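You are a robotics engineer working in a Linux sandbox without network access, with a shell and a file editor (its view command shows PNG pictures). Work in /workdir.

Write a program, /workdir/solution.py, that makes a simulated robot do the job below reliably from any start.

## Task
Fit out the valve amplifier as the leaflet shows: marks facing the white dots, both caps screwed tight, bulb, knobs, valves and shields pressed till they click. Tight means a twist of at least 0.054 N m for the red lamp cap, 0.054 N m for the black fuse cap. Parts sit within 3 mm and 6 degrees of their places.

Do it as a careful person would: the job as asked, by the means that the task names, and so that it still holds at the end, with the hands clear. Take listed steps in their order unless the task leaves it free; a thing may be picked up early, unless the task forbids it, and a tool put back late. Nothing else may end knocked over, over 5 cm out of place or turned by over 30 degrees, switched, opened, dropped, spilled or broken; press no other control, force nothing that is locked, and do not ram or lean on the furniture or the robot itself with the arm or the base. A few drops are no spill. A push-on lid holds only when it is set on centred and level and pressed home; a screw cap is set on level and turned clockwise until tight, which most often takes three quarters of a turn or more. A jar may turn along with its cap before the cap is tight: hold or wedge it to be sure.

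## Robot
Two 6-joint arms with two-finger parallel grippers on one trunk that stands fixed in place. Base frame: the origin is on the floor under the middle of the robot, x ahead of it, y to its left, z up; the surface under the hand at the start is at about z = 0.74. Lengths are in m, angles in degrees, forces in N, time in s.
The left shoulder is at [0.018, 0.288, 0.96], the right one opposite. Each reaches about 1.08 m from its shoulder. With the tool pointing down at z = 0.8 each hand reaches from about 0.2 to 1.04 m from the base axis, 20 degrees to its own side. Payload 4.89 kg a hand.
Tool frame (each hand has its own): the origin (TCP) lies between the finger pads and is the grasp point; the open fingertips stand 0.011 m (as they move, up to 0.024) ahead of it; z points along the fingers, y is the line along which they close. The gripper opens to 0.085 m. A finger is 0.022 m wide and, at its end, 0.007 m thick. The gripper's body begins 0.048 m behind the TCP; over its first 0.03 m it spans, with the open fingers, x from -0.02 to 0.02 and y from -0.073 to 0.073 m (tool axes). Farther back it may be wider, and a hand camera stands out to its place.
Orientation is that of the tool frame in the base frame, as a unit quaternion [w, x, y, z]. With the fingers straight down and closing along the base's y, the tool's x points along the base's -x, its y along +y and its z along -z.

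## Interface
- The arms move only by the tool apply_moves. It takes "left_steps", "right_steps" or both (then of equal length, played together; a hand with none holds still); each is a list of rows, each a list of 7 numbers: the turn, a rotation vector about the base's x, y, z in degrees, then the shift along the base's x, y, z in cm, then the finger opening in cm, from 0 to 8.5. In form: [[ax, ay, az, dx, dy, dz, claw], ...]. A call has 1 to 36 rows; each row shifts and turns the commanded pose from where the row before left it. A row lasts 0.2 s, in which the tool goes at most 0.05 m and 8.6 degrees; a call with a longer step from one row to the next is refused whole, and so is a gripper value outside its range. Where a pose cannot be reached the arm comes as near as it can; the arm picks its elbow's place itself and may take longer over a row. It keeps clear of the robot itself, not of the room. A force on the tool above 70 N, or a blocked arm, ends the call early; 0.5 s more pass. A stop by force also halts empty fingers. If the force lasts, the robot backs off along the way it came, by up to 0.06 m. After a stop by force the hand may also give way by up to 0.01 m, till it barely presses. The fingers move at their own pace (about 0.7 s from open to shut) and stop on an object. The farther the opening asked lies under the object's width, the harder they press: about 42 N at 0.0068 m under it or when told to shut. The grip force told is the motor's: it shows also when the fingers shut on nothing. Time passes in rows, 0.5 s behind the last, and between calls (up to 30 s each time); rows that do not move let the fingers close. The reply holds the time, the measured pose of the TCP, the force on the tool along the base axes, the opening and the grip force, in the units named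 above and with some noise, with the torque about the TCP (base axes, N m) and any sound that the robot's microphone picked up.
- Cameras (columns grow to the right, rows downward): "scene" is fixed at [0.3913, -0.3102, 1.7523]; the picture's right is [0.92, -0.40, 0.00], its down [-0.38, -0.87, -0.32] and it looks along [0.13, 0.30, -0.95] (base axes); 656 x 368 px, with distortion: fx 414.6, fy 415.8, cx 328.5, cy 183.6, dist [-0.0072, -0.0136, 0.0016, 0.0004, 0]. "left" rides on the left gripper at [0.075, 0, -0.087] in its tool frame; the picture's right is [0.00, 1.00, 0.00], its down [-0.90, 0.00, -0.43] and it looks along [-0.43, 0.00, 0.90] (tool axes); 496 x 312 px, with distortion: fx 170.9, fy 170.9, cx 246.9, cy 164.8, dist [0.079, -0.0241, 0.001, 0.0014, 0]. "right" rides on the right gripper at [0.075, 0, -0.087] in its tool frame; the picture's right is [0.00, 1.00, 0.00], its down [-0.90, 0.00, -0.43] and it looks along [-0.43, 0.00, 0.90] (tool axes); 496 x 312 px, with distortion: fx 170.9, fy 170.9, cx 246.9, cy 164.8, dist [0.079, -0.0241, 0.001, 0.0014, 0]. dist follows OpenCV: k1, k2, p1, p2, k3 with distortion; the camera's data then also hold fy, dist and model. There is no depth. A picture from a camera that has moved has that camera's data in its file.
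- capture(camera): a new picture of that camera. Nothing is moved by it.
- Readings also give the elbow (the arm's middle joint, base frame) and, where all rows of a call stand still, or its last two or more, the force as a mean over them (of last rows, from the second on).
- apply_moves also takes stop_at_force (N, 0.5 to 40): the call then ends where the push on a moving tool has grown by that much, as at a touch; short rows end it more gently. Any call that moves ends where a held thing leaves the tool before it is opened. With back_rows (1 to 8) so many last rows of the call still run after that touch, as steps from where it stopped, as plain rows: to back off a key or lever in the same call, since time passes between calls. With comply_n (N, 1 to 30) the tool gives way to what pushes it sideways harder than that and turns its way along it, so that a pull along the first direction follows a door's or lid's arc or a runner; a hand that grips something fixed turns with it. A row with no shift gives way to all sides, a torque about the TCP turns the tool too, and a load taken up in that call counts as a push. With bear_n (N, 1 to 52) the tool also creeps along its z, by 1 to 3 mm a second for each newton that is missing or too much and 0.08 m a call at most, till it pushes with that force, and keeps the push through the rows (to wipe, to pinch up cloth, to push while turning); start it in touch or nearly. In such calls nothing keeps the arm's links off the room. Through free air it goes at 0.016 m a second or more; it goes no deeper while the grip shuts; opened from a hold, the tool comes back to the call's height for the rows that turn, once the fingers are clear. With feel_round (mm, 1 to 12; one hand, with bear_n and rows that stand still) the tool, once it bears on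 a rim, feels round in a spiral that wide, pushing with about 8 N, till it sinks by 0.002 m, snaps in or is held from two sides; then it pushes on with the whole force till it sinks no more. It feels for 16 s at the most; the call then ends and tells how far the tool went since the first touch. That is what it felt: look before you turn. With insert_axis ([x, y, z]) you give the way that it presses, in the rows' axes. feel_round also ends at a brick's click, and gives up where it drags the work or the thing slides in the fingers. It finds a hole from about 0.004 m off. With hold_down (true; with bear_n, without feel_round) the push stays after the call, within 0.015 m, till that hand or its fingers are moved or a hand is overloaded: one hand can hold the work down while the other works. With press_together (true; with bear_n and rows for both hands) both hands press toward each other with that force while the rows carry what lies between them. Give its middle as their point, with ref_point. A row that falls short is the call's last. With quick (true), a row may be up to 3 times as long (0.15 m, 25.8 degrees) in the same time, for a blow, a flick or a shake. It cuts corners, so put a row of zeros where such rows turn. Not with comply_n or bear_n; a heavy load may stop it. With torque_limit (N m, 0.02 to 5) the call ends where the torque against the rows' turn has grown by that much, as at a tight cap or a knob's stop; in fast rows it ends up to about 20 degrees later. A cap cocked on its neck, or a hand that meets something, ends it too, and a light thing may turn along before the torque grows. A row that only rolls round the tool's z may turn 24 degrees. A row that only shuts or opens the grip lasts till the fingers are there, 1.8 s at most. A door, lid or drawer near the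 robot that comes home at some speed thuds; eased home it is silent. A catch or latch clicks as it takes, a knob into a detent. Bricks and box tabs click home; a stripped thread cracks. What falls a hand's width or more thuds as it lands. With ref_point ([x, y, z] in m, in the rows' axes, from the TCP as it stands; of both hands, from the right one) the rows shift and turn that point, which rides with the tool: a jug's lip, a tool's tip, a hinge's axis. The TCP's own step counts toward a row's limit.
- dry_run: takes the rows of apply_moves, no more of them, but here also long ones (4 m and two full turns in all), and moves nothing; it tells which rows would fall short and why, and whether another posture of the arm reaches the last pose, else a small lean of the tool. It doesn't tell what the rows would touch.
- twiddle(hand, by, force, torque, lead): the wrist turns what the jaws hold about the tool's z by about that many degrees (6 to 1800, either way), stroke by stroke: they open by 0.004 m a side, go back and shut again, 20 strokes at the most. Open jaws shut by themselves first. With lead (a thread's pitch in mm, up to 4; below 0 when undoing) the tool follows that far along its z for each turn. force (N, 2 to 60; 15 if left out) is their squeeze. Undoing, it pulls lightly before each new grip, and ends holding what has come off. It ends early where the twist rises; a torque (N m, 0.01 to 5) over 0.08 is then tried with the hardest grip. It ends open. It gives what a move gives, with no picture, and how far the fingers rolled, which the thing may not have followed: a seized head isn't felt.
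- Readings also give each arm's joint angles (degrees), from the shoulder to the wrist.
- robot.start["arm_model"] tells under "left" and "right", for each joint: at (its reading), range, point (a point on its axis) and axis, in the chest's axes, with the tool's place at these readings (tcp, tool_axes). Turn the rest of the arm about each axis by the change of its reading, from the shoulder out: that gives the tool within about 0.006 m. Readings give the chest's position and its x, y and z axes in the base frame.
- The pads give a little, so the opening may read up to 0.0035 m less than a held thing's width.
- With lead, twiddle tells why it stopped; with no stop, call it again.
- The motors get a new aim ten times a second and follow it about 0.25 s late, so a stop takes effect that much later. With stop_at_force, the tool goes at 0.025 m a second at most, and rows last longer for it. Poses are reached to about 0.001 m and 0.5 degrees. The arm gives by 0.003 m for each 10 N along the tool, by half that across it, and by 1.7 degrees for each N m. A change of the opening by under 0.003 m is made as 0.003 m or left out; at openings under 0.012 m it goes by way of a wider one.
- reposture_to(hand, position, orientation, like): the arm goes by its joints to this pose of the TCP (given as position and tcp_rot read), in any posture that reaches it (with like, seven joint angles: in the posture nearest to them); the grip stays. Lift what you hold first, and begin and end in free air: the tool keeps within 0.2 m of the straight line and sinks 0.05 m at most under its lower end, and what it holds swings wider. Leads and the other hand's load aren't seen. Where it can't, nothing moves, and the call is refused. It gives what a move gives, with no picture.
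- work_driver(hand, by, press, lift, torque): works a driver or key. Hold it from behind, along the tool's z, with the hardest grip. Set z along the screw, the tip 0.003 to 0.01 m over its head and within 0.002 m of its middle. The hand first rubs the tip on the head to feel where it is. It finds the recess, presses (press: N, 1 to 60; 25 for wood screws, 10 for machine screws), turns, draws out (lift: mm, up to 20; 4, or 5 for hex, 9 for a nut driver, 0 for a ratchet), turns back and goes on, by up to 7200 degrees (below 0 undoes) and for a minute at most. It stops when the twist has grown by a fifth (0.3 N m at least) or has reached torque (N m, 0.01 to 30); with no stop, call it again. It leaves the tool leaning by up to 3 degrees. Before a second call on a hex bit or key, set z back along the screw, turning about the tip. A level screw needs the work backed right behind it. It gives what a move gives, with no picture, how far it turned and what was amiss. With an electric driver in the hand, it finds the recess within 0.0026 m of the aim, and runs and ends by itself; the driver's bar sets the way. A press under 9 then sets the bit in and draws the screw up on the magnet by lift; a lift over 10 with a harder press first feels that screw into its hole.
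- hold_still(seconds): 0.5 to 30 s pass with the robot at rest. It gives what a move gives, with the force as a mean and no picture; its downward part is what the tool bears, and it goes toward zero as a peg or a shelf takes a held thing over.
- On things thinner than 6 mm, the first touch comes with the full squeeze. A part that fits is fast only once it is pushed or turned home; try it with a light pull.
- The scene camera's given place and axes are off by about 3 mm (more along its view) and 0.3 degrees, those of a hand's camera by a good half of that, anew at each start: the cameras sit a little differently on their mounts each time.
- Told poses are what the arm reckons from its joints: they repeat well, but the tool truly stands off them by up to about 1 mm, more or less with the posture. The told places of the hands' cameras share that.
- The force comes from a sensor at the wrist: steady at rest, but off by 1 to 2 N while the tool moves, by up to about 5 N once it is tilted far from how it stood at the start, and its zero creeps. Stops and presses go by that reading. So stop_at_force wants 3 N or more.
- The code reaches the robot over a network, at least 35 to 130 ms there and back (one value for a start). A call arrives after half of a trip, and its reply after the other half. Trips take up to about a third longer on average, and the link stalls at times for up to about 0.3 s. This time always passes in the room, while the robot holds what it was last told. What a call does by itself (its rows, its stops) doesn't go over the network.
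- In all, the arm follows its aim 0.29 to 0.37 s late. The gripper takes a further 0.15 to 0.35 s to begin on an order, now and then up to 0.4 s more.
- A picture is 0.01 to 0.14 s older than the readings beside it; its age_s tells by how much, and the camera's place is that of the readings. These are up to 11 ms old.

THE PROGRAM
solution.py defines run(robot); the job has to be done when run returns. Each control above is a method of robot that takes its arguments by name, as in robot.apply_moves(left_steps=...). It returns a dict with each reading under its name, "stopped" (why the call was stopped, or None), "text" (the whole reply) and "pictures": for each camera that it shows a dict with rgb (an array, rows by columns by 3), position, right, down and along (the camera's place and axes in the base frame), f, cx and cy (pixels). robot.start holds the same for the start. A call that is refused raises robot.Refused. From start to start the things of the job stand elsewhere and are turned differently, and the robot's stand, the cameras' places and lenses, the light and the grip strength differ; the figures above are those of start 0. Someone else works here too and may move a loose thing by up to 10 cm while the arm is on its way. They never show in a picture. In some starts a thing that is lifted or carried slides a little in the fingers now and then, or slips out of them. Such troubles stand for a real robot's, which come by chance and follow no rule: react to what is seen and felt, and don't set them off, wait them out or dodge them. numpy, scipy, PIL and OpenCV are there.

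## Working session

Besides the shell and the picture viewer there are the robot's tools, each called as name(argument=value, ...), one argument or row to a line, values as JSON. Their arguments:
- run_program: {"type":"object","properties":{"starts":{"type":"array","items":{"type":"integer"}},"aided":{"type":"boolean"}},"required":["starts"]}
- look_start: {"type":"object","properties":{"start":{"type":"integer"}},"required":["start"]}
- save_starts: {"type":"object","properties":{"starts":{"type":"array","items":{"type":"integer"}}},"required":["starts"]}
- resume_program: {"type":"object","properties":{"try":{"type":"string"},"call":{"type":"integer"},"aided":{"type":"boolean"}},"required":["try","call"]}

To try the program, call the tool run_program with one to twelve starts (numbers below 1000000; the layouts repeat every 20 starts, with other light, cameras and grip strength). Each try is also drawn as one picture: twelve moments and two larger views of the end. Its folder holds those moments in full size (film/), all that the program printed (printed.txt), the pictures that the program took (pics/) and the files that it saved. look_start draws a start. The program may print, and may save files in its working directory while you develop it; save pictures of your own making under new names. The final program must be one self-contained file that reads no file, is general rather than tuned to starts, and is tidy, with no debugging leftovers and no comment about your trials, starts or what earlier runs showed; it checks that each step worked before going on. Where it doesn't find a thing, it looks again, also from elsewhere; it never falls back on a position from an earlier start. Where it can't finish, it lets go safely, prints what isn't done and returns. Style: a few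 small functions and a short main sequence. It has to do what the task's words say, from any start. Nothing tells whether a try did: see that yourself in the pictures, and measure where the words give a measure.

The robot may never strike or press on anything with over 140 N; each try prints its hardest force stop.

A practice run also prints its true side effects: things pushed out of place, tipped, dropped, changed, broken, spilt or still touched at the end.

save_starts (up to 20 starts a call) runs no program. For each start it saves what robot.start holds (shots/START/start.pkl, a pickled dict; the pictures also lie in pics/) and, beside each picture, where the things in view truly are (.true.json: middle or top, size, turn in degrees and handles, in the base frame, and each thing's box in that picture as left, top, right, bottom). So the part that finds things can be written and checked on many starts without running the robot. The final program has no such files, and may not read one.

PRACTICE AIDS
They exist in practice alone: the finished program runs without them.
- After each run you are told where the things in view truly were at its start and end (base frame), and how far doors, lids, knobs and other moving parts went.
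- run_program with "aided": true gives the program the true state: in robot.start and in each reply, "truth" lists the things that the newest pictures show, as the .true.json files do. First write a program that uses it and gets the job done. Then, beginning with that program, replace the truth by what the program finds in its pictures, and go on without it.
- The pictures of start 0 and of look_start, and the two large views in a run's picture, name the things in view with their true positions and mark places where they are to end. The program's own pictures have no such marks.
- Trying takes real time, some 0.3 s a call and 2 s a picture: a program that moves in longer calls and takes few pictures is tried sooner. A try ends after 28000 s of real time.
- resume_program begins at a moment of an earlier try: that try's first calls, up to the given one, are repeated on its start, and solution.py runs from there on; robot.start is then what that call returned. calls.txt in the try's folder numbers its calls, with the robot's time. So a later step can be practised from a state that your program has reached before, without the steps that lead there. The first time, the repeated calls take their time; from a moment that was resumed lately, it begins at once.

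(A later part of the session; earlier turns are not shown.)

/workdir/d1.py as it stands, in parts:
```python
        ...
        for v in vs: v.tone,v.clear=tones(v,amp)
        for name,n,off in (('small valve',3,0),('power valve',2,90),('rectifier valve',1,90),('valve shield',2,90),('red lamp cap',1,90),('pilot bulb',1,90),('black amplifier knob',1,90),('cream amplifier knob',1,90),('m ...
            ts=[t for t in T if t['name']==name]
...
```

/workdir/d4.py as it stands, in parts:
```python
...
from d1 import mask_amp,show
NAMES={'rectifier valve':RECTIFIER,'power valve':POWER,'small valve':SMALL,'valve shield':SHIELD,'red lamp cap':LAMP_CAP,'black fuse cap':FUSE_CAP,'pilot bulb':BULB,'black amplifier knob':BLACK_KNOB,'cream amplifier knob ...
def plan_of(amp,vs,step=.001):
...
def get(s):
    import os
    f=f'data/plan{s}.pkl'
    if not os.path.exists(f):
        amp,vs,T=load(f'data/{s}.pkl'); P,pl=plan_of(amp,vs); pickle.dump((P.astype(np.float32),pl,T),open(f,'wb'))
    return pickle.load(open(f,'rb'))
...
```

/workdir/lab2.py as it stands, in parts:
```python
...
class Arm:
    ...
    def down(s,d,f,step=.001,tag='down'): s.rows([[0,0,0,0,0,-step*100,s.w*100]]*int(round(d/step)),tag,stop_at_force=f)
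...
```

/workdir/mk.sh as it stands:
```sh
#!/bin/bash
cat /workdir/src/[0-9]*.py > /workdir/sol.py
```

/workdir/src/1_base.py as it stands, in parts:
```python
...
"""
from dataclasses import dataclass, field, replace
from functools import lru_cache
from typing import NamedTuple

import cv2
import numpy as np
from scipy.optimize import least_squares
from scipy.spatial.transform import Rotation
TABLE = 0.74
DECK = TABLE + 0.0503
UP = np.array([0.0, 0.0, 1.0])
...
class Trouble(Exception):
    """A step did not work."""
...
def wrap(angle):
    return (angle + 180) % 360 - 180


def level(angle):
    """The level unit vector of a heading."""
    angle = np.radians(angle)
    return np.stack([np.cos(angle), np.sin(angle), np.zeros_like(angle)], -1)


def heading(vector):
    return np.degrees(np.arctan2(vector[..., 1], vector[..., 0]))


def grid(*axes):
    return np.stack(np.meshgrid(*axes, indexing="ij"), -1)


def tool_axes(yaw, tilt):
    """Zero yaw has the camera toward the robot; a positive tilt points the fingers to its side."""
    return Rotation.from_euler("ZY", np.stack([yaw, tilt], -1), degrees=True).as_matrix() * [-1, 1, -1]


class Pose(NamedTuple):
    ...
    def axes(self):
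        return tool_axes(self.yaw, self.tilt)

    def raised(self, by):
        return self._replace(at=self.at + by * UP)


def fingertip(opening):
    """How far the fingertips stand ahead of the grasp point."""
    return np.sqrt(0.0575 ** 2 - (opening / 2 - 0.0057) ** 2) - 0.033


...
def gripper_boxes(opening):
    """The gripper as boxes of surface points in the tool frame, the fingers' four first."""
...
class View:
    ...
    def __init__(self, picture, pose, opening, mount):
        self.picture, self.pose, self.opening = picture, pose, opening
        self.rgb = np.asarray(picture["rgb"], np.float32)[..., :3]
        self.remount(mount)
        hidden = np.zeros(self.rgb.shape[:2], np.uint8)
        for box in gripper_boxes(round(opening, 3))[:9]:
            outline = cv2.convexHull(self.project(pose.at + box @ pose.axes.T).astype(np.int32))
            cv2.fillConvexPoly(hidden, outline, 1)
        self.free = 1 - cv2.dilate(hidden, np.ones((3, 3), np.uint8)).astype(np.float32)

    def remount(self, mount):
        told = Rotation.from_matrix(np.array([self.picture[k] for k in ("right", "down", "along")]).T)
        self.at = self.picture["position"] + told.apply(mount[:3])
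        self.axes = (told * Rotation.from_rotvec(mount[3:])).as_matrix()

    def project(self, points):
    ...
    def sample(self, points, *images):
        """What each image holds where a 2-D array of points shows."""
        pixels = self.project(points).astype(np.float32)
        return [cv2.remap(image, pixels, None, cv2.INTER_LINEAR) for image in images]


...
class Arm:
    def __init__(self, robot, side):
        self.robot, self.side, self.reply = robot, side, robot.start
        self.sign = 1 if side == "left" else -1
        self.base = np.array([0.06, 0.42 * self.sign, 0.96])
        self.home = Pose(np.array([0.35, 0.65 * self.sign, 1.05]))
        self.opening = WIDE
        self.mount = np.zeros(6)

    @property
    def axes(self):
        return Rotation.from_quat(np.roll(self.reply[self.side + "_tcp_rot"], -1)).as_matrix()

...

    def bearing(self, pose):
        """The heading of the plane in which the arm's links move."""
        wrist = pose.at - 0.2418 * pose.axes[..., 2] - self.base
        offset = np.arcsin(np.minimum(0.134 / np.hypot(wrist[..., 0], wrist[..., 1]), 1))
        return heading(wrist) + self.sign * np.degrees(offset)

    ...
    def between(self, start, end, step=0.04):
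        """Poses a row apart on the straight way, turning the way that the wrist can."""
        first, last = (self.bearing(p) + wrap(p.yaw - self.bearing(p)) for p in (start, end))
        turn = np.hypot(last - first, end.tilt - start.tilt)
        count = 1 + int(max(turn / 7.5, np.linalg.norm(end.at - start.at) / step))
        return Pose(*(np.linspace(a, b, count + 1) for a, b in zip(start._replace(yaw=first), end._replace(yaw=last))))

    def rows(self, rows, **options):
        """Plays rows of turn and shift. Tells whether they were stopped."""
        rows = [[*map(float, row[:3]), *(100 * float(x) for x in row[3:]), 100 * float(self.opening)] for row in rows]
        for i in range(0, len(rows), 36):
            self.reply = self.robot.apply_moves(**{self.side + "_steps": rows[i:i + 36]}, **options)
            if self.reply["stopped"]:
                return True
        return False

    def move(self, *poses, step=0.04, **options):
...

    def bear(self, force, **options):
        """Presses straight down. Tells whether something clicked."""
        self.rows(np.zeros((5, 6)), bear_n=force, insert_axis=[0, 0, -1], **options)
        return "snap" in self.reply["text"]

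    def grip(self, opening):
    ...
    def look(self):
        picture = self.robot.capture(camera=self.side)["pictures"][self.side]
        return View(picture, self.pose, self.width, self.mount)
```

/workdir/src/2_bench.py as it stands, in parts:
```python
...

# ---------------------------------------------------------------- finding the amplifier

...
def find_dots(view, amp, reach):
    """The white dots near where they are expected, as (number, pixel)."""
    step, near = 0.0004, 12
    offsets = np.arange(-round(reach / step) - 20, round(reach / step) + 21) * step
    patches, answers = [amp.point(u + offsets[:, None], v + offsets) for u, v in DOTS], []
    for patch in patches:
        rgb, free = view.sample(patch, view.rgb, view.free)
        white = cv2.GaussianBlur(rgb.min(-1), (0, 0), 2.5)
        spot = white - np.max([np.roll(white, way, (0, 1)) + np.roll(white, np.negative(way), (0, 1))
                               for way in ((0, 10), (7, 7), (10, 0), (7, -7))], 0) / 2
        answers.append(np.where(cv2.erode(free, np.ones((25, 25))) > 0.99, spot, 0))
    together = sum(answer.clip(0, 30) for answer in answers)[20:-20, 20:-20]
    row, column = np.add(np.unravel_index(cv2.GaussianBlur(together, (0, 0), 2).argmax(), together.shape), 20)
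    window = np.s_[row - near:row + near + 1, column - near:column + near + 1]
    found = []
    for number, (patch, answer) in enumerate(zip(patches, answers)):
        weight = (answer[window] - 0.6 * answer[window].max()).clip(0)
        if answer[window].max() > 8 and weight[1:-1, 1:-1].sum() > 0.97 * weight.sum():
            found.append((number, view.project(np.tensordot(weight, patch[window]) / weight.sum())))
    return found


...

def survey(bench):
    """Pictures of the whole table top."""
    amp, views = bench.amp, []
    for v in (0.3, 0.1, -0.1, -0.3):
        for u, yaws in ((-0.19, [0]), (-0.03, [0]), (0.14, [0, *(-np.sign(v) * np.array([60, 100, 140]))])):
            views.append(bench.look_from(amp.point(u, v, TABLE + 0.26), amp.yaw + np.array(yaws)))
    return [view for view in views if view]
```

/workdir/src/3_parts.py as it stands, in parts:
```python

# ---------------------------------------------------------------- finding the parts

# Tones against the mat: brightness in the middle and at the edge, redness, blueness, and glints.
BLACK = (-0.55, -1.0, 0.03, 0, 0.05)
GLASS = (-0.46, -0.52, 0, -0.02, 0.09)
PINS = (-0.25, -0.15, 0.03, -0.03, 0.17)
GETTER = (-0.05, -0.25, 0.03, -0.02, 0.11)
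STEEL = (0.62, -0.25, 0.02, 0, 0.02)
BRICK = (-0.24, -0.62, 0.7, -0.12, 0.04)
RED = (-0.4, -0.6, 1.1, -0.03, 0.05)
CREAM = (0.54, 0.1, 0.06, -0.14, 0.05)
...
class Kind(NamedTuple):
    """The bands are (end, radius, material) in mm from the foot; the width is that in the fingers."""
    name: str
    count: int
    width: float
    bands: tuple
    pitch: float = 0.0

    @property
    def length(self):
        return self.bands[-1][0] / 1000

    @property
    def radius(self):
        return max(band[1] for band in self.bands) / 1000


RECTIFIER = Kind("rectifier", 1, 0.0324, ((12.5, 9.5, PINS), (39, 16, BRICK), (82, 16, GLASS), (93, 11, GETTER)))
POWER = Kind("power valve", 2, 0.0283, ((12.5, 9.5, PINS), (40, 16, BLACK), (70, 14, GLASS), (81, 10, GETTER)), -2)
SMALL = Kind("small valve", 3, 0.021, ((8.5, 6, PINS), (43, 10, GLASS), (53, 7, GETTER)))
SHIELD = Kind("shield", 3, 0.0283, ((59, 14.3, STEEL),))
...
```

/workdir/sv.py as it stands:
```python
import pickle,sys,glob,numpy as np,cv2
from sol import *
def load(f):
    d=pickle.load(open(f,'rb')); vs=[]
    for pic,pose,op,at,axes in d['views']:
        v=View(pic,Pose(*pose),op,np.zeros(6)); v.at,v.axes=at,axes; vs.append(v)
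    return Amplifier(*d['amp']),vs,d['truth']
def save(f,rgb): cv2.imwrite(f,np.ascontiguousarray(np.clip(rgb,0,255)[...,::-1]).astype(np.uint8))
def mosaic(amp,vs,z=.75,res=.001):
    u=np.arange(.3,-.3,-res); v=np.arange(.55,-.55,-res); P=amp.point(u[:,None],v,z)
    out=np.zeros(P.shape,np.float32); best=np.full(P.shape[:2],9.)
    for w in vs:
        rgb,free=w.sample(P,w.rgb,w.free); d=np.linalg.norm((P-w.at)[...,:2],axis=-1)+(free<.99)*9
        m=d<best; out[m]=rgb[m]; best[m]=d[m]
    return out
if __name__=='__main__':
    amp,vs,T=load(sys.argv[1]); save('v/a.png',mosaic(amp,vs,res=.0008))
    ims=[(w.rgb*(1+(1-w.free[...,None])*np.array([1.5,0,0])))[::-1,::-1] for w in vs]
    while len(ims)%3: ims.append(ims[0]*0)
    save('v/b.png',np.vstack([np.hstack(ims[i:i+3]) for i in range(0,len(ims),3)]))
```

```bash
cd /workdir && python - <<'E'
s=open('src/1_base.py').read()
s=s.replace('''from dataclasses import dataclass, field, replace
from functools import lru_cache
from typing import NamedTuple
''','''from functools import lru_cache
from typing import Callable, NamedTuple
''').replace("from scipy.optimize import least_squares","from scipy.optimize import LinearConstraint, least_squares, milp")
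s=s.replace('''def tool_axes(''','''def disc(radius):
    return cv2.getStructuringElement(cv2.MORPH_ELLIPSE, (2 * round(radius) + 1,) * 2)


def peak(image):
    return np.unravel_index(image.argmax(), image.shape)


def tool_axes(''',1)
s=s.replace('''        self.remount(mount)
        hidden = np.zeros(self.rgb.shape[:2], np.uint8)
        for box in gripper_boxes(round(opening, 3))[:9]:
            outline = cv2.convexHull(self.project(pose.at + box @ pose.axes.T).astype(np.int32))
            cv2.fillConvexPoly(hidden, outline, 1)
        self.free = 1 - cv2.dilate(hidden, np.ones((3, 3), np.uint8)).astype(np.float32)
''','''        self.free = np.ones(self.rgb.shape[:2], np.float32)
        self.remount(mount)
        self.hide(pose.at + box @ pose.axes.T for box in gripper_boxes(round(opening, 3))[:9])

    def hide(self, solids):
        for points in solids:
            outline = cv2.convexHull(self.project(points).astype(np.int32))
            cv2.fillConvexPoly(self.free, outline, 0)
            cv2.polylines(self.free, [outline], True, 0, 2)
''')
s=s.replace('''        self.mount = np.zeros(6)
''','''        self.mount = np.zeros(6)
        self.amp = None
        self.held = None
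''')
s=s.replace('''    def rows(self, rows''','''    def rows(self, rows''')
s=s.replace('''    def bear(self, force, **options):
        """Presses straight down. Tells whether something clicked."""
        self.rows(np.zeros((5, 6)), bear_n=force, insert_axis=[0, 0, -1], **options)
        return "snap" in self.reply["text"]
''','''    def bear(self, force, **options):
        """Presses straight down."""
        self.rows(np.zeros((5, 6)), bear_n=force, insert_axis=[0, 0, -1], **options)
''')
s=s.replace('''            if self.reply["stopped"]:''','''            self.clicked = self.clicked or "snap" in self.reply["text"]
            if self.reply["stopped"]:''').replace('''        self.held = None
''','''        self.held = None
        self.clicked = False
''')
s=s.replace('''    def bearing(self, pose):''','''    @property
    def tips(self):
        """The height of the fingertips' lowest corner."""
        return self.pose.at[2] + fingertip(self.width) * self.axes[2, 2] - 0.011 * abs(self.axes[2, 0])

    def bearing(self, pose):''')
open('src/1_base.py','w').write(s)
E
cat > src/2_parts.py <<'E'


# ---------------------------------------------------------------- the parts

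# Tones against the mat: brightness in the middle and at the edge, redness, blueness, and glints.
BLACK = (-0.55, -1.0, 0.03, 0, 0.05)
GLASS = (-0.46, -0.52, 0, -0.02, 0.09)
PINS = (-0.25, -0.15, 0.03, -0.03, 0.17)
GETTER = (-0.05, -0.25, 0.03, -0.02, 0.11)
STEEL = (0.62, -0.25, 0.02, 0, 0.02)
BRICK = (-0.24, -0.62, 0.7, -0.12, 0.04)
RED = (-0.4, -0.6, 1.1, -0.03, 0.05)
CREAM = (0.54, 0.1, 0.06, -0.14, 0.05)
WHITE = (0.55, 0.25, 0.03, -0.06, 0.06)
BRASS = (-0.2, -0.3, 0.15, -0.46, 0.13)
TONE_WEIGHTS = np.float32([1, 1.5, 1.5, 2.5])


class Kind(NamedTuple):
    """A kind of part. Its bands are (end, radius, tone) in mm from the foot.

    At rest on the mat its middle is at a height and its axis has a pitch. The fingers find it so
    wide, and their tips go to the hold, a length from the foot.
    """
    name: str
    height: float
    pitch: float
    width: float
    hold: float
    bands: tuple

    @property
    def length(self):
        return self.bands[-1][0] / 1000

    @property
    def radius(self):
        return max(band[1] for band in self.bands) / 1000


FUSE = Kind("fuse", 0.003, 0, 0.0062, 0.02, ((6, 3, STEEL), (26, 3, PINS), (32, 3, STEEL)))
BULB = Kind("bulb", 0.0051, 3, 0.0105, 0.0155, ((13, 4.5, BRASS), (27, 5.5, WHITE)))
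FUSE_CAP = Kind("fuse cap", 0.0094, 0, 0.0197, 0.0115, ((23, 9.5, BLACK),))
LAMP_CAP = Kind("lamp cap", 0.0103, -4, 0.0195, 0.017, ((10, 11, STEEL), (29, 10, RED)))
CREAM_KNOB = Kind("cream knob", 0.009, 90, 0.0183, 0.006, ((18, 12.7, CREAM),))
BLACK_KNOB = Kind("black knob", 0.009, 90, 0.0183, 0.006, ((18, 12.7, BLACK),))
SMALL = Kind("small valve", 0.0104, 0, 0.021, 0.027, ((8.5, 6, PINS), (43, 10.4, GLASS), (53, 7, GETTER)))
SHIELD = Kind("shield", 0.0145, 0, 0.0283, 0.034, ((59, 14.3, STEEL),))
RECTIFIER = Kind("rectifier", 0.0164, 0, 0.0324, 0.056,
                 ((12.5, 9.5, PINS), (39, 16, BRICK), (82, 16.3, GLASS), (93, 11, GETTER)))
POWER = Kind("power valve", 0.0156, -2, 0.0283, 0.052,
             ((12.5, 9.5, PINS), (40, 16, BLACK), (70, 14.2, GLASS), (81, 10, GETTER)))
KNOBS = (CREAM_KNOB, BLACK_KNOB)


class Part(NamedTuple):
    """The heading is that from foot to head; of a knob, that of its mark."""
    kind: Kind
    middle: np.ndarray
    heading: float
    pitch: float
    fit: float = 1.0

    @property
    def axis(self):
        return np.cos(np.radians(self.pitch)) * level(self.heading) + np.sin(np.radians(self.pitch)) * UP

    def point(self, length):
        return self.middle + np.multiply.outer(length - self.kind.length / 2, self.axis)

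    def solids(self):
        """Points round both ends of each band."""
        side = level(self.heading + 90)
        ring = level(np.arange(0, 360, 30))[:, :2] @ [side, np.cross(self.axis, side)]
        starts = [0, *(band[0] for band in self.kind.bands)]
        return [np.concatenate([self.point(length / 1000) + radius / 1000 * ring for length in (start, end)])
                for start, (end, radius, _) in zip(starts, self.kind.bands)]

    def distance(self, point):
        return np.hypot(*(self.middle - point)[:2])

    def overlaps(self, other):
        spines = [part.point(np.linspace(part.kind.radius, part.kind.length - part.kind.radius, 12))[:, :2]
                  for part in (self, other)]
        return np.linalg.norm(spines[0][:, None] - spines[1], axis=-1).min() < 0.72 * (self.kind.radius + other.kind.radius)


@lru_cache(maxsize=400)
def pattern(kind, angle, step):
    """A part as it looks from above with its shadow, and the weight of each point."""
    size = int((np.hypot(kind.length / 2, kind.radius) + 0.006) / step)
    offsets = 1000 * step * grid(*[np.arange(-size, size + 1)] * 2)
    along, across = offsets @ level(angle)[:2] + 500 * kind.length, np.abs(offsets @ level(angle + 90)[:2])
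    if kind in KNOBS:
        along, across = 500 * kind.length, np.linalg.norm(offsets, axis=-1)
    tone, cover, gloss, gap, start = 0, 0, 0, np.inf, 0
    for end, radius, (middle, edge, *colour) in kind.bands:
        inside = np.minimum(np.minimum(along - start, end - along), radius - across)
        share, outward = (inside / (1000 * step + 1) + 0.5).clip(0, 1), np.minimum(across / radius, 1) ** 2
        tone = tone + share[..., None] * np.stack(np.broadcast_arrays(middle + (edge - middle) * outward, *colour), -1)
        cover, gloss, gap, start = cover + share, gloss + share * (1 - outward), np.minimum(gap, -inside), end
    tone[..., 0] -= (1 - cover) * (0.12 if kind in KNOBS else 0.3) * np.exp(-gap.clip(0) / 5)
    weight = ((7 - gap) / 4).clip(0, 1) * ((1 - 1.5 * gloss).clip(0.05) if kind is BLACK_KNOB else 1)
    return (tone * TONE_WEIGHTS).astype(np.float32), (weight / weight.sum()).astype(np.float32)


def match(tones, kind, angles, step):
    """For each point of a picture from above, how well a part fits there (1 at best), and its best heading."""
    def mean(image, weight):
        return cv2.filter2D(image, -1, weight, borderType=cv2.BORDER_CONSTANT)

    tones, angles, fits = tones * TONE_WEIGHTS, angles[:1] if kind in KNOBS else angles, []
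    layers, power = cv2.split(tones), (tones ** 2).sum(-1)
    for angle in angles:
        tone, weight = pattern(kind, angle, step)
        light, own = mean(layers[0], weight), (tone[..., 0] * weight).sum()
        shared = sum(mean(layer, weight * tone[..., i]) for i, layer in enumerate(layers)) - 0.8 * light * own
        total = mean(power, weight) + (tone ** 2 * weight[..., None]).sum() - 0.8 * (light ** 2 + own ** 2)
        fits.append(2 * shared / total)
    return np.max(fits, 0), angles[np.argmax(fits, 0)]


def assign(candidates, kinds):
    """The candidates that fit best, none on top of another and no more of a kind than is in the list."""
    if not candidates:
        return []
    each = np.eye(len(candidates))
    clashes = [each[i] + each[j] for i, a in enumerate(candidates) for j, b in enumerate(candidates[:i])
               if a.distance(b.middle) < 0.09 and a.overlaps(b)]
    same_kind = [[other.kind is part.kind for other in candidates] for part in candidates]
    limits = [1] * len(clashes) + [kinds.count(part.kind) for part in candidates]
    gains = np.array([(part.fit - 0.45) * np.sqrt(part.kind.length * part.kind.radius) for part in candidates])
    chosen = milp(-1000 * gains, integrality=1, bounds=(0, 1),
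                  constraints=LinearConstraint(np.array(clashes + same_kind, float), ub=limits)).x
    return [part for part, taken in zip(candidates, chosen) if taken > 0.5]


def find_mark(view, knob):
    """The heading of the line on a knob's top, which may run a little beside the middle as that was found."""
    angles, aside, out = np.arange(0, 360, 2.0), np.linspace(-0.003, 0.003, 25), np.linspace(0.001, 0.0085, 12)
    points = (knob.point(knob.kind.length) + level(angles + 90)[:, None, None] * aside[:, None, None]
              + level(angles)[:, None, None] * out[:, None])
    light, = view.sample(points.reshape(len(angles), -1, 3), np.log(view.rgb.mean(-1) + 12))
    light = light.reshape(points.shape[:3]) * (1 if knob.kind is BLACK_KNOB else -1)
    ridge = (light[:, 7:-7] - np.maximum(light[:, :-14], light[:, 14:])).mean(-1).max(-1)
    return heading((ridge - 0.8 * ridge.max()).clip(0) @ level(angles))
E
git init -q 2>/dev/null; mv src/3_parts.py old_parts.py; mv src/2_bench.py old_bench.py
cat > src/3_bench.py <<'E'


# ---------------------------------------------------------------- maps of the bench

CELL = 0.002
ORIGIN = np.array([0.0, -0.9])
CELLS = (650, 900)
PLACES = ORIGIN + CELL * grid(*map(np.arange, CELLS))


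def cell(points):
    """Row and column of points in a map of the bench."""
    index = np.rint((points[..., :2] - ORIGIN) / CELL).astype(int)
    return index[..., 0].clip(0, CELLS[0] - 1), index[..., 1].clip(0, CELLS[1] - 1)


def window(centre, reach):
    return tuple(map(slice, cell(centre - reach), cell(centre + reach)))


def halved(area):
    """The places of a window at half the cells' size."""
    return grid(*[(start + CELL * (np.arange(2 * span.start, 2 * span.stop) - 0.5) / 2)
                  for start, span in zip(ORIGIN, area)])


def footprint(solids):
    mask = np.zeros(CELLS, np.uint8)
    for points in solids:
        cv2.fillConvexPoly(mask, cv2.convexHull(np.stack(cell(points)[::-1], -1).astype(np.int32)), 1)
    return mask


def at_height(places, z):
    return np.concatenate([places, np.full_like(places[..., :1], z)], -1)


def tones_of(view):
    """A picture's brightness, redness and blueness against the mat's, as logarithms."""
    tone = np.log(view.rgb + 12) @ np.float32([[0.33, 1, 0], [0.34, -1, -1], [0.33, 0, 1]])
    below, free = view.sample(at_height(PLACES[window(view.at, 0.2)][::2, ::2], TABLE), tone, view.free)
    tone, mat = tone - np.median(below[(free > 0.99) & (np.abs(below[..., 1:]).max(-1) < 0.25)], 0), 0
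    for spread in (0.3, 0.2, 0.12):
        weight = view.free * np.exp(-0.5 * (((tone - mat) / np.float32([spread, 0.06, 0.06])) ** 2).sum(-1))
        sums = cv2.resize(np.dstack([tone * weight[..., None], weight]), None, fx=0.25, fy=0.25,
                          interpolation=cv2.INTER_AREA)
        sums = cv2.GaussianBlur(sums, (0, 0), 1.2 / (view.at[2] - TABLE))
        mat = cv2.resize(sums[..., :3] / (sums[..., 3:] + 0.005), tone.shape[1::-1])
    return tone - mat


class Plan:
    """The table as seen from above, in tones, pieced together from views."""

    def __init__(self):
        self.tones = np.zeros((*CELLS, 4), np.float32)
        self.weights = np.full(CELLS, 1e-4, np.float32)

    def add(self, views):
        """Each view counts most straight below its camera, and there replaces what was seen before."""
        self.weights = np.minimum(self.weights, 0.02)
        for view in views:
            height = view.at[2] - TABLE
            area = window(view.at, 0.9 * height)
            tone, free = view.sample(at_height(halved(area), TABLE + 0.012), tones_of(view), view.free)
            plain = cv2.morphologyEx(tone[..., 0], cv2.MORPH_OPEN, disc(3))
            glints = cv2.GaussianBlur(np.minimum(tone[..., 0] - plain, 0.3), (0, 0), 1.5)
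            tone, free = (cv2.resize(image, None, fx=0.5, fy=0.5, interpolation=cv2.INTER_AREA)
                          for image in (np.dstack([plain, tone[..., 1:], glints]), free))
            weight = (free > 0.99) * np.exp(-((PLACES[area] - view.at[:2]) ** 2).sum(-1) / (0.3 * height) ** 2)
            self.weights[area] += weight
            self.tones[area] += (tone - self.tones[area]) * (weight / self.weights[area])[..., None]

    def wipe(self, part):
        self.tones[cv2.dilate(footprint(part.solids()), disc(2)) > 0] = 0

    def wood(self):
        tan = (np.abs(self.tones[..., 1] - 0.21) < 0.1) & (np.abs(self.tones[..., 2] + 0.33) < 0.15)
        return cv2.morphologyEx(tan.astype(np.uint8), cv2.MORPH_OPEN, disc(2))

    def mat(self):
        """Where bare mat is seen, or something dark on it."""
        grey = (np.abs(self.tones[..., 1:3]).max(-1) < 0.09) & (self.tones[..., 0] < 0.22) & (self.weights > 3e-4)
        _, labels, stats, _ = cv2.connectedComponentsWithStats(cv2.morphologyEx(grey.astype(np.uint8), cv2.MORPH_OPEN, disc(1)))
        return (labels == 1 + stats[1:, cv2.CC_STAT_AREA].argmax()).astype(np.uint8)

    def search(self, kinds, centre, reach):
        """What may be parts at rest on the mat, near a point."""
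        tones = self.tones * (1 - cv2.dilate(self.wood(), disc(1)))[..., None]
        area = window(centre, reach + 0.05)
        places = PLACES[area]
        wanted = cv2.dilate(cv2.morphologyEx(self.mat(), cv2.MORPH_CLOSE, disc(12)), disc(5))[area]
        wanted *= np.linalg.norm(places - centre[:2], axis=-1) < reach
        found = []
        for kind in dict.fromkeys(kinds):
            fits, headings = match(tones[area], kind, np.arange(0, 360, 12), CELL)
            fits *= wanted
            for _ in range(kinds.count(kind) + 3):
                best = peak(fits)
                if fits[best] > 0.5:
                    found.append(refine(tones, kind, places[best], headings[best]))
                    fits[np.linalg.norm(places - places[best], axis=-1) < 1.5 * kind.radius] = 0
        return found


def refine(tones, kind, place, angle):
    """A roughly placed part's exact place and heading, tried both ways round."""
    area = window(place, kind.length / 2 + 0.018)
    places, tones = halved(area), cv2.resize(tones[area], None, fx=2, fy=2, interpolation=cv2.INTER_CUBIC)
    fits, headings = match(tones, kind, np.add.outer([0, 180], angle + np.arange(-9, 10, 2)).ravel() % 360, CELL / 2)
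    fits *= np.linalg.norm(places - place, axis=-1) < 0.007
    weights = (fits - fits.max() + 0.015).clip(0) * (np.abs(wrap(headings - headings[peak(fits)])) < 90)
    middle = np.tensordot(weights, places) / weights.sum()
    return Part(kind, at_height(middle, TABLE + kind.height), headings[peak(fits)], kind.pitch, fits.max())


class Obstacles:
    """A height map, grown by the room that the gripper and the arm want round them."""

    def __init__(self, heights, margin):
        self.near = cv2.dilate(heights, disc(margin / CELL))
        coarse = cv2.dilate(heights, disc(2))[::4, ::4]
        self.far = np.kron(cv2.dilate(coarse, disc(0.06 / 4 / CELL)), np.ones((4, 4), np.float32))

    def room(self, arm, poses, opening, load=()):
        """For each of an array of poses, how far the tool could sink; -inf where it is out of reach."""
        boxes = [*gripper_boxes(round(opening, 3)), *load]
        margins = np.concatenate([np.full(len(box), 0 if i < 4 else 0.005) for i, box in enumerate(boxes)])
        points = poses.at[:, None] + np.concatenate(boxes) @ poses.axes.transpose(0, 2, 1)
        links, in_reach = arm.links(poses)
        room = np.minimum((points[..., 2] - self.near[cell(points)] - margins).min(1),
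                          (links[..., 2] - self.far[cell(links)] - 0.065).min(1))
        return np.where(in_reach, room, -np.inf)

    def free(self, arm, poses, opening):
        """Those of a list of poses that an arm can take."""
        room = self.room(arm, Pose(*map(np.array, zip(*poses))), opening)
        return [pose for pose, free in zip(poses, room >= 0) if free]


# ---------------------------------------------------------------- the bench

class Amplifier(NamedTuple):
    x: float
    y: float
    yaw: float

    def point(self, u, v, z=DECK):
        u, v, z = (np.asarray(value)[..., None] for value in (u, v, z))
        return [self.x, self.y, 0] + u * level(self.yaw) + v * level(self.yaw + 90) + z * UP

    def box(self, *spans):
        return self.point(*grid(*[np.linspace(*span, 5) for span in spans]).reshape(-1, 3).T)


class Bench:
    """What is known of the things on the table, and the arms' ways among them."""

    def __init__(self, robot):
        self.arms = [Arm(robot, "left"), Arm(robot, "right")]
        self.amp = None
        self.plan = Plan()
        self.clutter = np.full(CELLS, TABLE + 0.12, np.float32)
        self.candidates, self.parts, self.loaded = [], [], []
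        self.watched = self.laid = None

    def solids(self, without=None):
        """The amplifier and what stands on it, but for one seat."""
        amp = self.amp
        solids = [amp.box((-0.087, 0.096), (-0.151, 0.151), (TABLE, DECK)),
                  amp.box((0.035, 0.096), (-0.14, 0.14), (DECK, DECK + 0.073))]
        for seat in SEATS:
            top = seat.home + seat.kind.length if seat in self.loaded else min(seat.clear, DECK + 0.019)
            if not (without and (seat.u, seat.v) == (without.u, without.v)):
                ring = seat.kind.width / 2 * level(np.arange(0, 360, 30))
                solids.append(np.concatenate([amp.point(seat.u, seat.v, z) + ring for z in (DECK, top)]))
        return solids

    def heights(self, part=None, seat=None):
        """The height of everything, but for a part and a seat."""
        heights = self.clutter.copy()
        heights[:round(0.22 / CELL)] = 0.82
        loose = [solid for other in self.parts if other is not part for solid in other.solids()]
        for solid in loose + (self.solids(seat) if self.amp else []):
            np.maximum(heights, footprint([solid]) * np.float32(solid[:, 2].max()), out=heights)
        return heights

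    def take_in(self, views, centre, reach):
        """Brings the list of loose parts and the clutter up to date round a point."""
        for view in views:
            view.hide(self.solids())
        self.plan.add(views)
        kinds = [seat.kind for seat in SEATS if seat not in self.loaded]
        kept = [part for part in self.candidates if part.distance(centre) > reach - 0.005 or part.pitch > part.kind.pitch]
        lying = [kind for kind in kinds if not any(part.kind is kind is FUSE for part in kept)]
        self.candidates = kept + self.plan.search(lying, centre, reach)
        self.parts = assign(self.candidates, kinds)
        self.map_clutter()

    def map_clutter(self):
        """What is neither mat nor part is taken as a finger high, and at the back as the sloping leaflet."""
        mat, offsets = self.plan.mat(), PLACES - self.amp[:2]
        table = footprint([PLACES[cv2.erode(mat, disc(2)) > 0]])
        known = mat | cv2.dilate(footprint(solid for part in self.parts if part.pitch <= part.kind.pitch
                                           for solid in part.solids()), disc(1))
        rest = cv2.morphologyEx(1 - known, cv2.MORPH_OPEN, disc(3))
        beyond = CELL * cv2.distanceTransform(1 - table, cv2.DIST_L2, 3) * (offsets @ level(self.amp.yaw)[:2] > -0.2)
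        leaflet = 2.4 * (offsets @ level(self.amp.yaw)[:2] - 0.19) * (1 - self.plan.wood())
        rise = np.maximum.reduce([0.021 * table, (beyond - 0.04).clip(0, 0.08), leaflet.clip(0, 0.3)])
        self.clutter = (TABLE + rest * rise).astype(np.float32)

    def remove(self, part):
        self.plan.wipe(part)
        self.candidates = [other for other in self.candidates if not other.overlaps(part)]
        self.parts = [other for other in self.parts if not other.overlaps(part)]

    def travel(self, arm, goal):
        """Up, across as low as is safe, and down to a pose, with the other arm out of the way."""
        for other in self.arms:
            if other is not arm and goal is not arm.home and np.linalg.norm(other.pose.at - other.home.at) > 0.02:
                self.travel(other, other.home)
        obstacles, start = Obstacles(self.heights(), 0.01), arm.pose
        load = [arm.held.in_tool(np.concatenate(arm.held.part.solids()))] if arm.held else []
        for via in ([], [start._replace(at=goal.at)], [goal._replace(at=start.at)]):
            corners = [start, *via, goal]
            way = Pose(*map(np.concatenate, zip(*(arm.between(a, b, 0.01) for a, b in zip(corners, corners[1:])))))
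            top = (way.at[:, 2] - obstacles.room(arm, way, arm.opening, load)).max() + 0.01
            if np.isfinite(top):
                break
        else:
            top, corners = DECK + 0.2, [start, goal]
        if arm.move(*(pose.raised(max(0, top - pose.at[2])) for pose in corners), goal):
            raise Trouble("the arm was stopped on its way")

    def look_from(self, eyes, yaws, arms=None):
        """A picture with the camera at the first of some points that an arm can bring it to."""
        obstacles = Obstacles(self.heights(), 0.012)
        for eye in np.atleast_2d(eyes):
            poses = [Pose(eye - tool_axes(yaw, 0) @ [0.075, 0, -0.087], yaw, 0) for yaw in yaws]
            for arm in arms or sorted(self.arms, key=lambda arm: np.linalg.norm(arm.base - eye)):
                for pose in obstacles.free(arm, poses, arm.opening):
                    self.travel(arm, pose)
                    return arm.look()
        return None

    def look_down(self, place, arm=None):
        """A picture from close above a place."""
        eyes = [[*place[:2], TABLE + height] for height in (0.17, 0.21, 0.25)]
        yaws = [0, 45, -45, 90, -90, 135, -135, 180]
        view = (arm and self.look_from(eyes, yaws, [arm])) or self.look_from(eyes, yaws)
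        if not view:
            raise Trouble("a place cannot be looked at")
        return view
E
python - <<'E'
s=open('/workdir/old_bench.py').read()
s=s[s.index('# ---------------------------------------------------------------- finding the amplifier'):s.index('def survey')]
s=s.replace("row, column = np.add(np.unravel_index(cv2.GaussianBlur(together, (0, 0), 2).argmax(), together.shape), 20)","row, column = np.add(peak(cv2.GaussianBlur(together, (0, 0), 2)), 20)").replace("    window = np.s_","    close = np.s_").replace("[window]","[close]")
s+='''# ---------------------------------------------------------------- finding the parts

def survey(bench):
    """Looks over the whole table."""
    amp, views = bench.amp, []
    for v in (0.3, 0.1, -0.1, -0.3):
        for u, yaws in ((-0.19, [0]), (-0.03, [0]), (0.14, [0, *(-np.sign(v) * np.array([60, 100, 140]))])):
            views.append(bench.look_from(amp.point(u, v, TABLE + 0.26), amp.yaw + np.array(yaws)))
    bench.take_in([view for view in views if view], amp.point(0, 0), 0.5)
'''
open('/workdir/src/4_find.py','w').write('\n\n'+s)
E
cat > src/6_job.py <<'E'


# ---------------------------------------------------------------- the job

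class Seat(NamedTuple):
    """A part's place. Its foot is free above clear, has entered below inside and ends at home."""
    kind: Kind
    u: float
    v: float
    clear: float
    inside: float
    home: float
    push: float
    finish: Callable


def seats(kind, u, vs, heights, push, finish):
    return [Seat(kind, u, v, *(DECK + height / 1000 for height in heights), push, finish) for v in vs]

check_seated=press_home=screw_tight=key_and_press=None
SEATS = [
    *seats(FUSE, -0.056, [-0.128], (18.2, 12, 0), 0, check_seated),
    *seats(BULB, -0.056, [-0.085], (10.7, 7, 0), 6, press_home),
    *seats(FUSE_CAP, -0.056, [-0.128], (32, 22, 15), 0, screw_tight),
    *seats(LAMP_CAP, -0.056, [-0.085], (27, 8, 2), 0, screw_tight),
    *seats(CREAM_KNOB, -0.056, [0.126, -0.042], (15, 10, 2.7), 24, press_home),
    *seats(BLACK_KNOB, -0.056, [0.084, 0.042, 0], (15, 10, 2.7), 24, press_home),
    *seats(SMALL, 0, [0.124, 0.078, 0.032], (7, 3.5, 0.7), 17, press_home),
    *seats(SHIELD, 0, [0.124, 0.078, 0.032], (54, 4.5, 0), 6, press_home),
    *seats(RECTIFIER, 0, [-0.124], (12.2, 9.7, 0), 6, key_and_press),
    *seats(POWER, 0, [-0.071, -0.02], (12.2, 9.7, 0), 6, key_and_press),
]
E
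./mk.sh
cat > e1.py <<'E'
from sv import *
import time
from multiprocessing import Pool
cv2.setNumThreads(1)
NAMES={'mains fuse':FUSE,'rectifier valve':RECTIFIER,'power valve':POWER,'small valve':SMALL,'valve shield':SHIELD,'red lamp cap':LAMP_CAP,'black fuse cap':FUSE_CAP,'pilot bulb':BULB,'black amplifier knob':BLACK_KNOB,'cream amplifier knob':CREAM_KNOB}
class R: start={}
def show(t):
    g=t[...,0]+t[...,3]-.33*(t[...,1]+t[...,2]); return 110*np.exp(np.stack([g+t[...,1],g,g+t[...,2]],-1))-12
def draw(b,sc=1):
    im=cv2.resize(show(b.plan.tones),None,fx=sc,fy=sc,interpolation=cv2.INTER_CUBIC).clip(0,255).astype(np.uint8)
    h=cv2.resize(b.clutter,None,fx=sc,fy=sc,interpolation=cv2.INTER_NEAREST)
    for lv,c in ((.75,(0,255,255)),(.79,(255,0,255))): cv2.drawContours(im,cv2.findContours((h>lv).astype(np.uint8),cv2.RETR_LIST,cv2.CHAIN_APPROX_NONE)[0],-1,c,1)
    px=lambda p:(((p[...,1::-1]-ORIGIN[::-1])/CELL+.5)*sc-.5).round().astype(np.int32)
    for p in b.parts:
        cv2.polylines(im,[cv2.convexHull(px(np.concatenate(p.solids())))],True,(0,255,0) if p.fit>.62 else (255,0,0),1); cv2.circle(im,tuple(px(p.point(0)).tolist()),2,(255,255,0),-1)
    c=px(b.amp.point(0,0)); return im[max(0,c[1]-int(150*sc)):c[1]+int(155*sc),c[0]-int(200*sc):c[0]+int(230*sc)][::-1,::-1].copy()
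def one(s):
    amp,vs,T=load(f'data/{s}.pkl'); b=Bench(R); b.amp=amp; t0=time.time()
    b.loaded=[SEATS[0]]
    b.take_in(vs,amp.point(0,0),.5); msg=f'{s} {time.time()-t0:.0f}s n={len(b.parts)}'; errs=[]
    for t in T:
        k=NAMES.get(t['name'])
        if k and k is not FUSE:
            ps=[p for p in b.parts if p.kind is k and p.distance(t['centre'])<.008]
            if not ps: msg+=f' MISSED {k.name}'
            else: errs.append((k.name,*(ps[0].middle-t['centre'])[:2]*1e3,ps[0].fit))
    w=min(b.parts,key=lambda p:p.fit); msg+=f' weakest {w.kind.name} {w.fit:.2f}'
    pickle.dump((amp,b.plan,b.parts,b.clutter),open(f'data/b{s}.pkl','wb'))
    im=draw(b,1.25); cv2.putText(im,str(s),(5,25),0,1,(255,255,0),2)
    return msg,errs,im
if __name__=='__main__':
    Rs=Pool(2).map(one,range(20))
    for r in Rs: print(r[0])
    E=[e for r in Rs for e in r[1]]
    for n in dict.fromkeys(e[0] for e in E):
        a=np.array([e[1:] for e in E if e[0]==n]); print(n,a.mean(0).round(2),a.std(0).round(2),a[:,2].min().round(2))
    ims=[r[2] for r in Rs]; ims=[cv2.resize(i,ims[0].shape[1::-1]) for i in ims]
    save('v/a.png',np.vstack([np.hstack([ims[k] for k in row]) for row in ((0,2,3),(5,6,7),(10,13,14),(17,18,19))]))
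E
time python e1.py
```

```text
0 19s n=17 weakest small valve 0.79
1 19s n=17 weakest black knob 0.75
2 18s n=17 MISSED shield weakest small valve 0.68
3 19s n=16 MISSED small valve weakest black knob 0.75
4 19s n=17 weakest power valve 0.76
5 18s n=17 MISSED small valve weakest power valve 0.62
6 19s n=17 weakest power valve 0.66
7 19s n=17 MISSED shield weakest cream knob 0.72
8 19s n=17 weakest cream knob 0.71
9 19s n=17 weakest power valve 0.70
10 19s n=17 weakest small valve 0.73
11 18s n=17 weakest power valve 0.72
12 19s n=17 MISSED black knob MISSED fuse cap weakest black knob 0.75
13 20s n=17 weakest power valve 0.70
14 20s n=17 MISSED small valve weakest small valve 0.70
15 19s n=17 weakest black knob 0.75
16 20s n=17 weakest cream knob 0.76
17 20s n=17 MISSED power valve MISSED black knob weakest power valve 0.65
18 20s n=17 weakest small valve 0.76
19 20s n=17 weakest black knob 0.66
small valve [ 0.39 -0.01  0.82] [1.18 1.52 0.04] 0.68
shield [0.31 0.91 0.89] [1.78 1.97 0.04] 0.78
power valve [0.54 0.1  0.77] [1.85 2.52 0.05] 0.62
rectifier [1.04 0.33 0.88] [2.79 1.99 0.02] 0.83
cream knob [-0.69  0.36  0.83] [1.25 1.32 0.06] 0.71
black knob [-0.81 -0.1   0.85] [1.34 1.7  0.06] 0.66
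bulb [-0.5  -0.23  0.92] [1.32 1.51 0.02] 0.85
lamp cap [-0.1   0.02  0.94] [1.08 1.05 0.01] 0.93
fuse cap [ 1.66 -0.75  0.86] [0.48 1.01 0.01] 0.84
real	3m31.880s
user	6m16.452s
sys	0m4.361s
```

View /workdir/v/a.png

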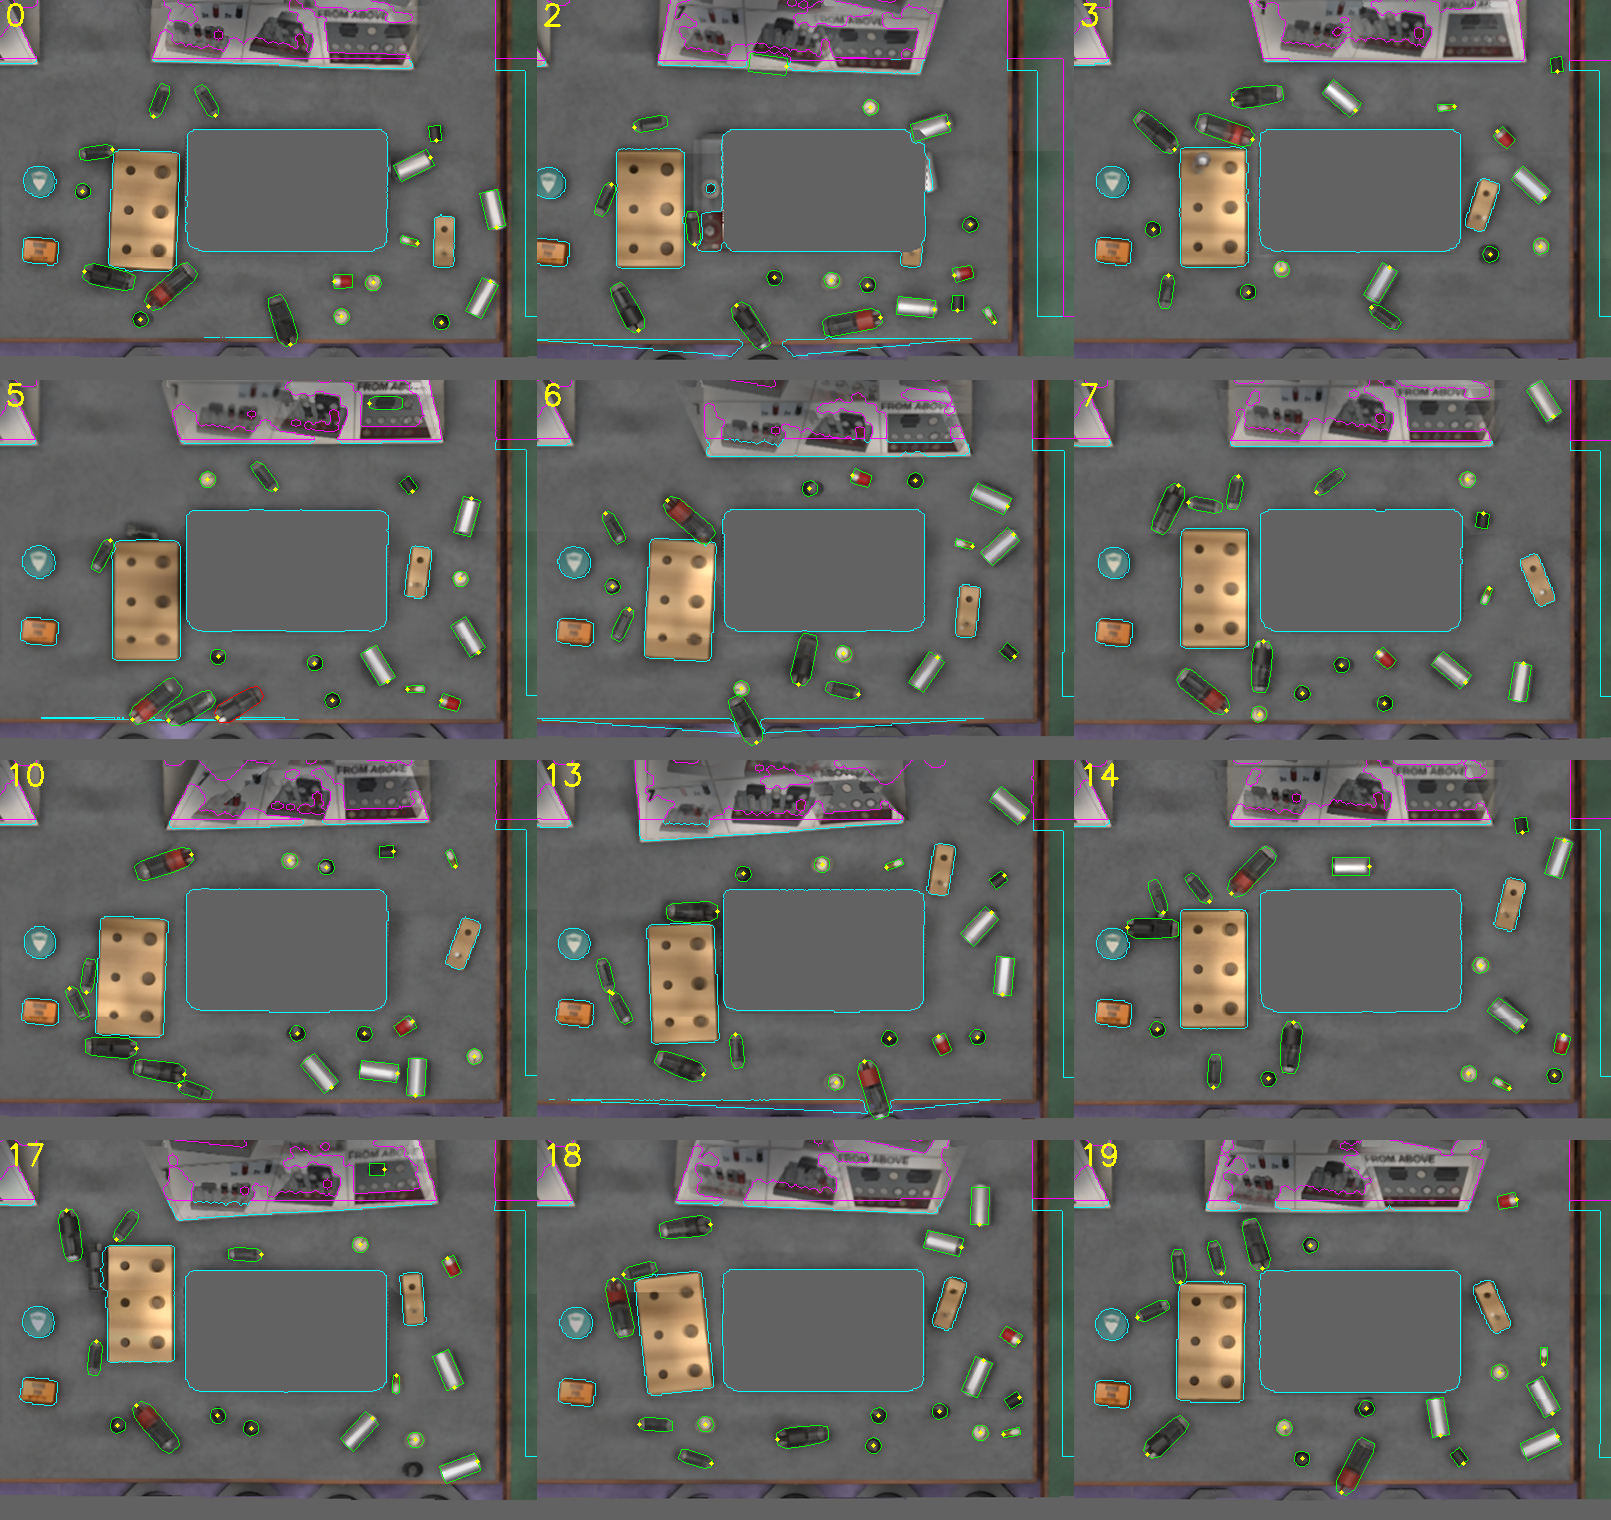

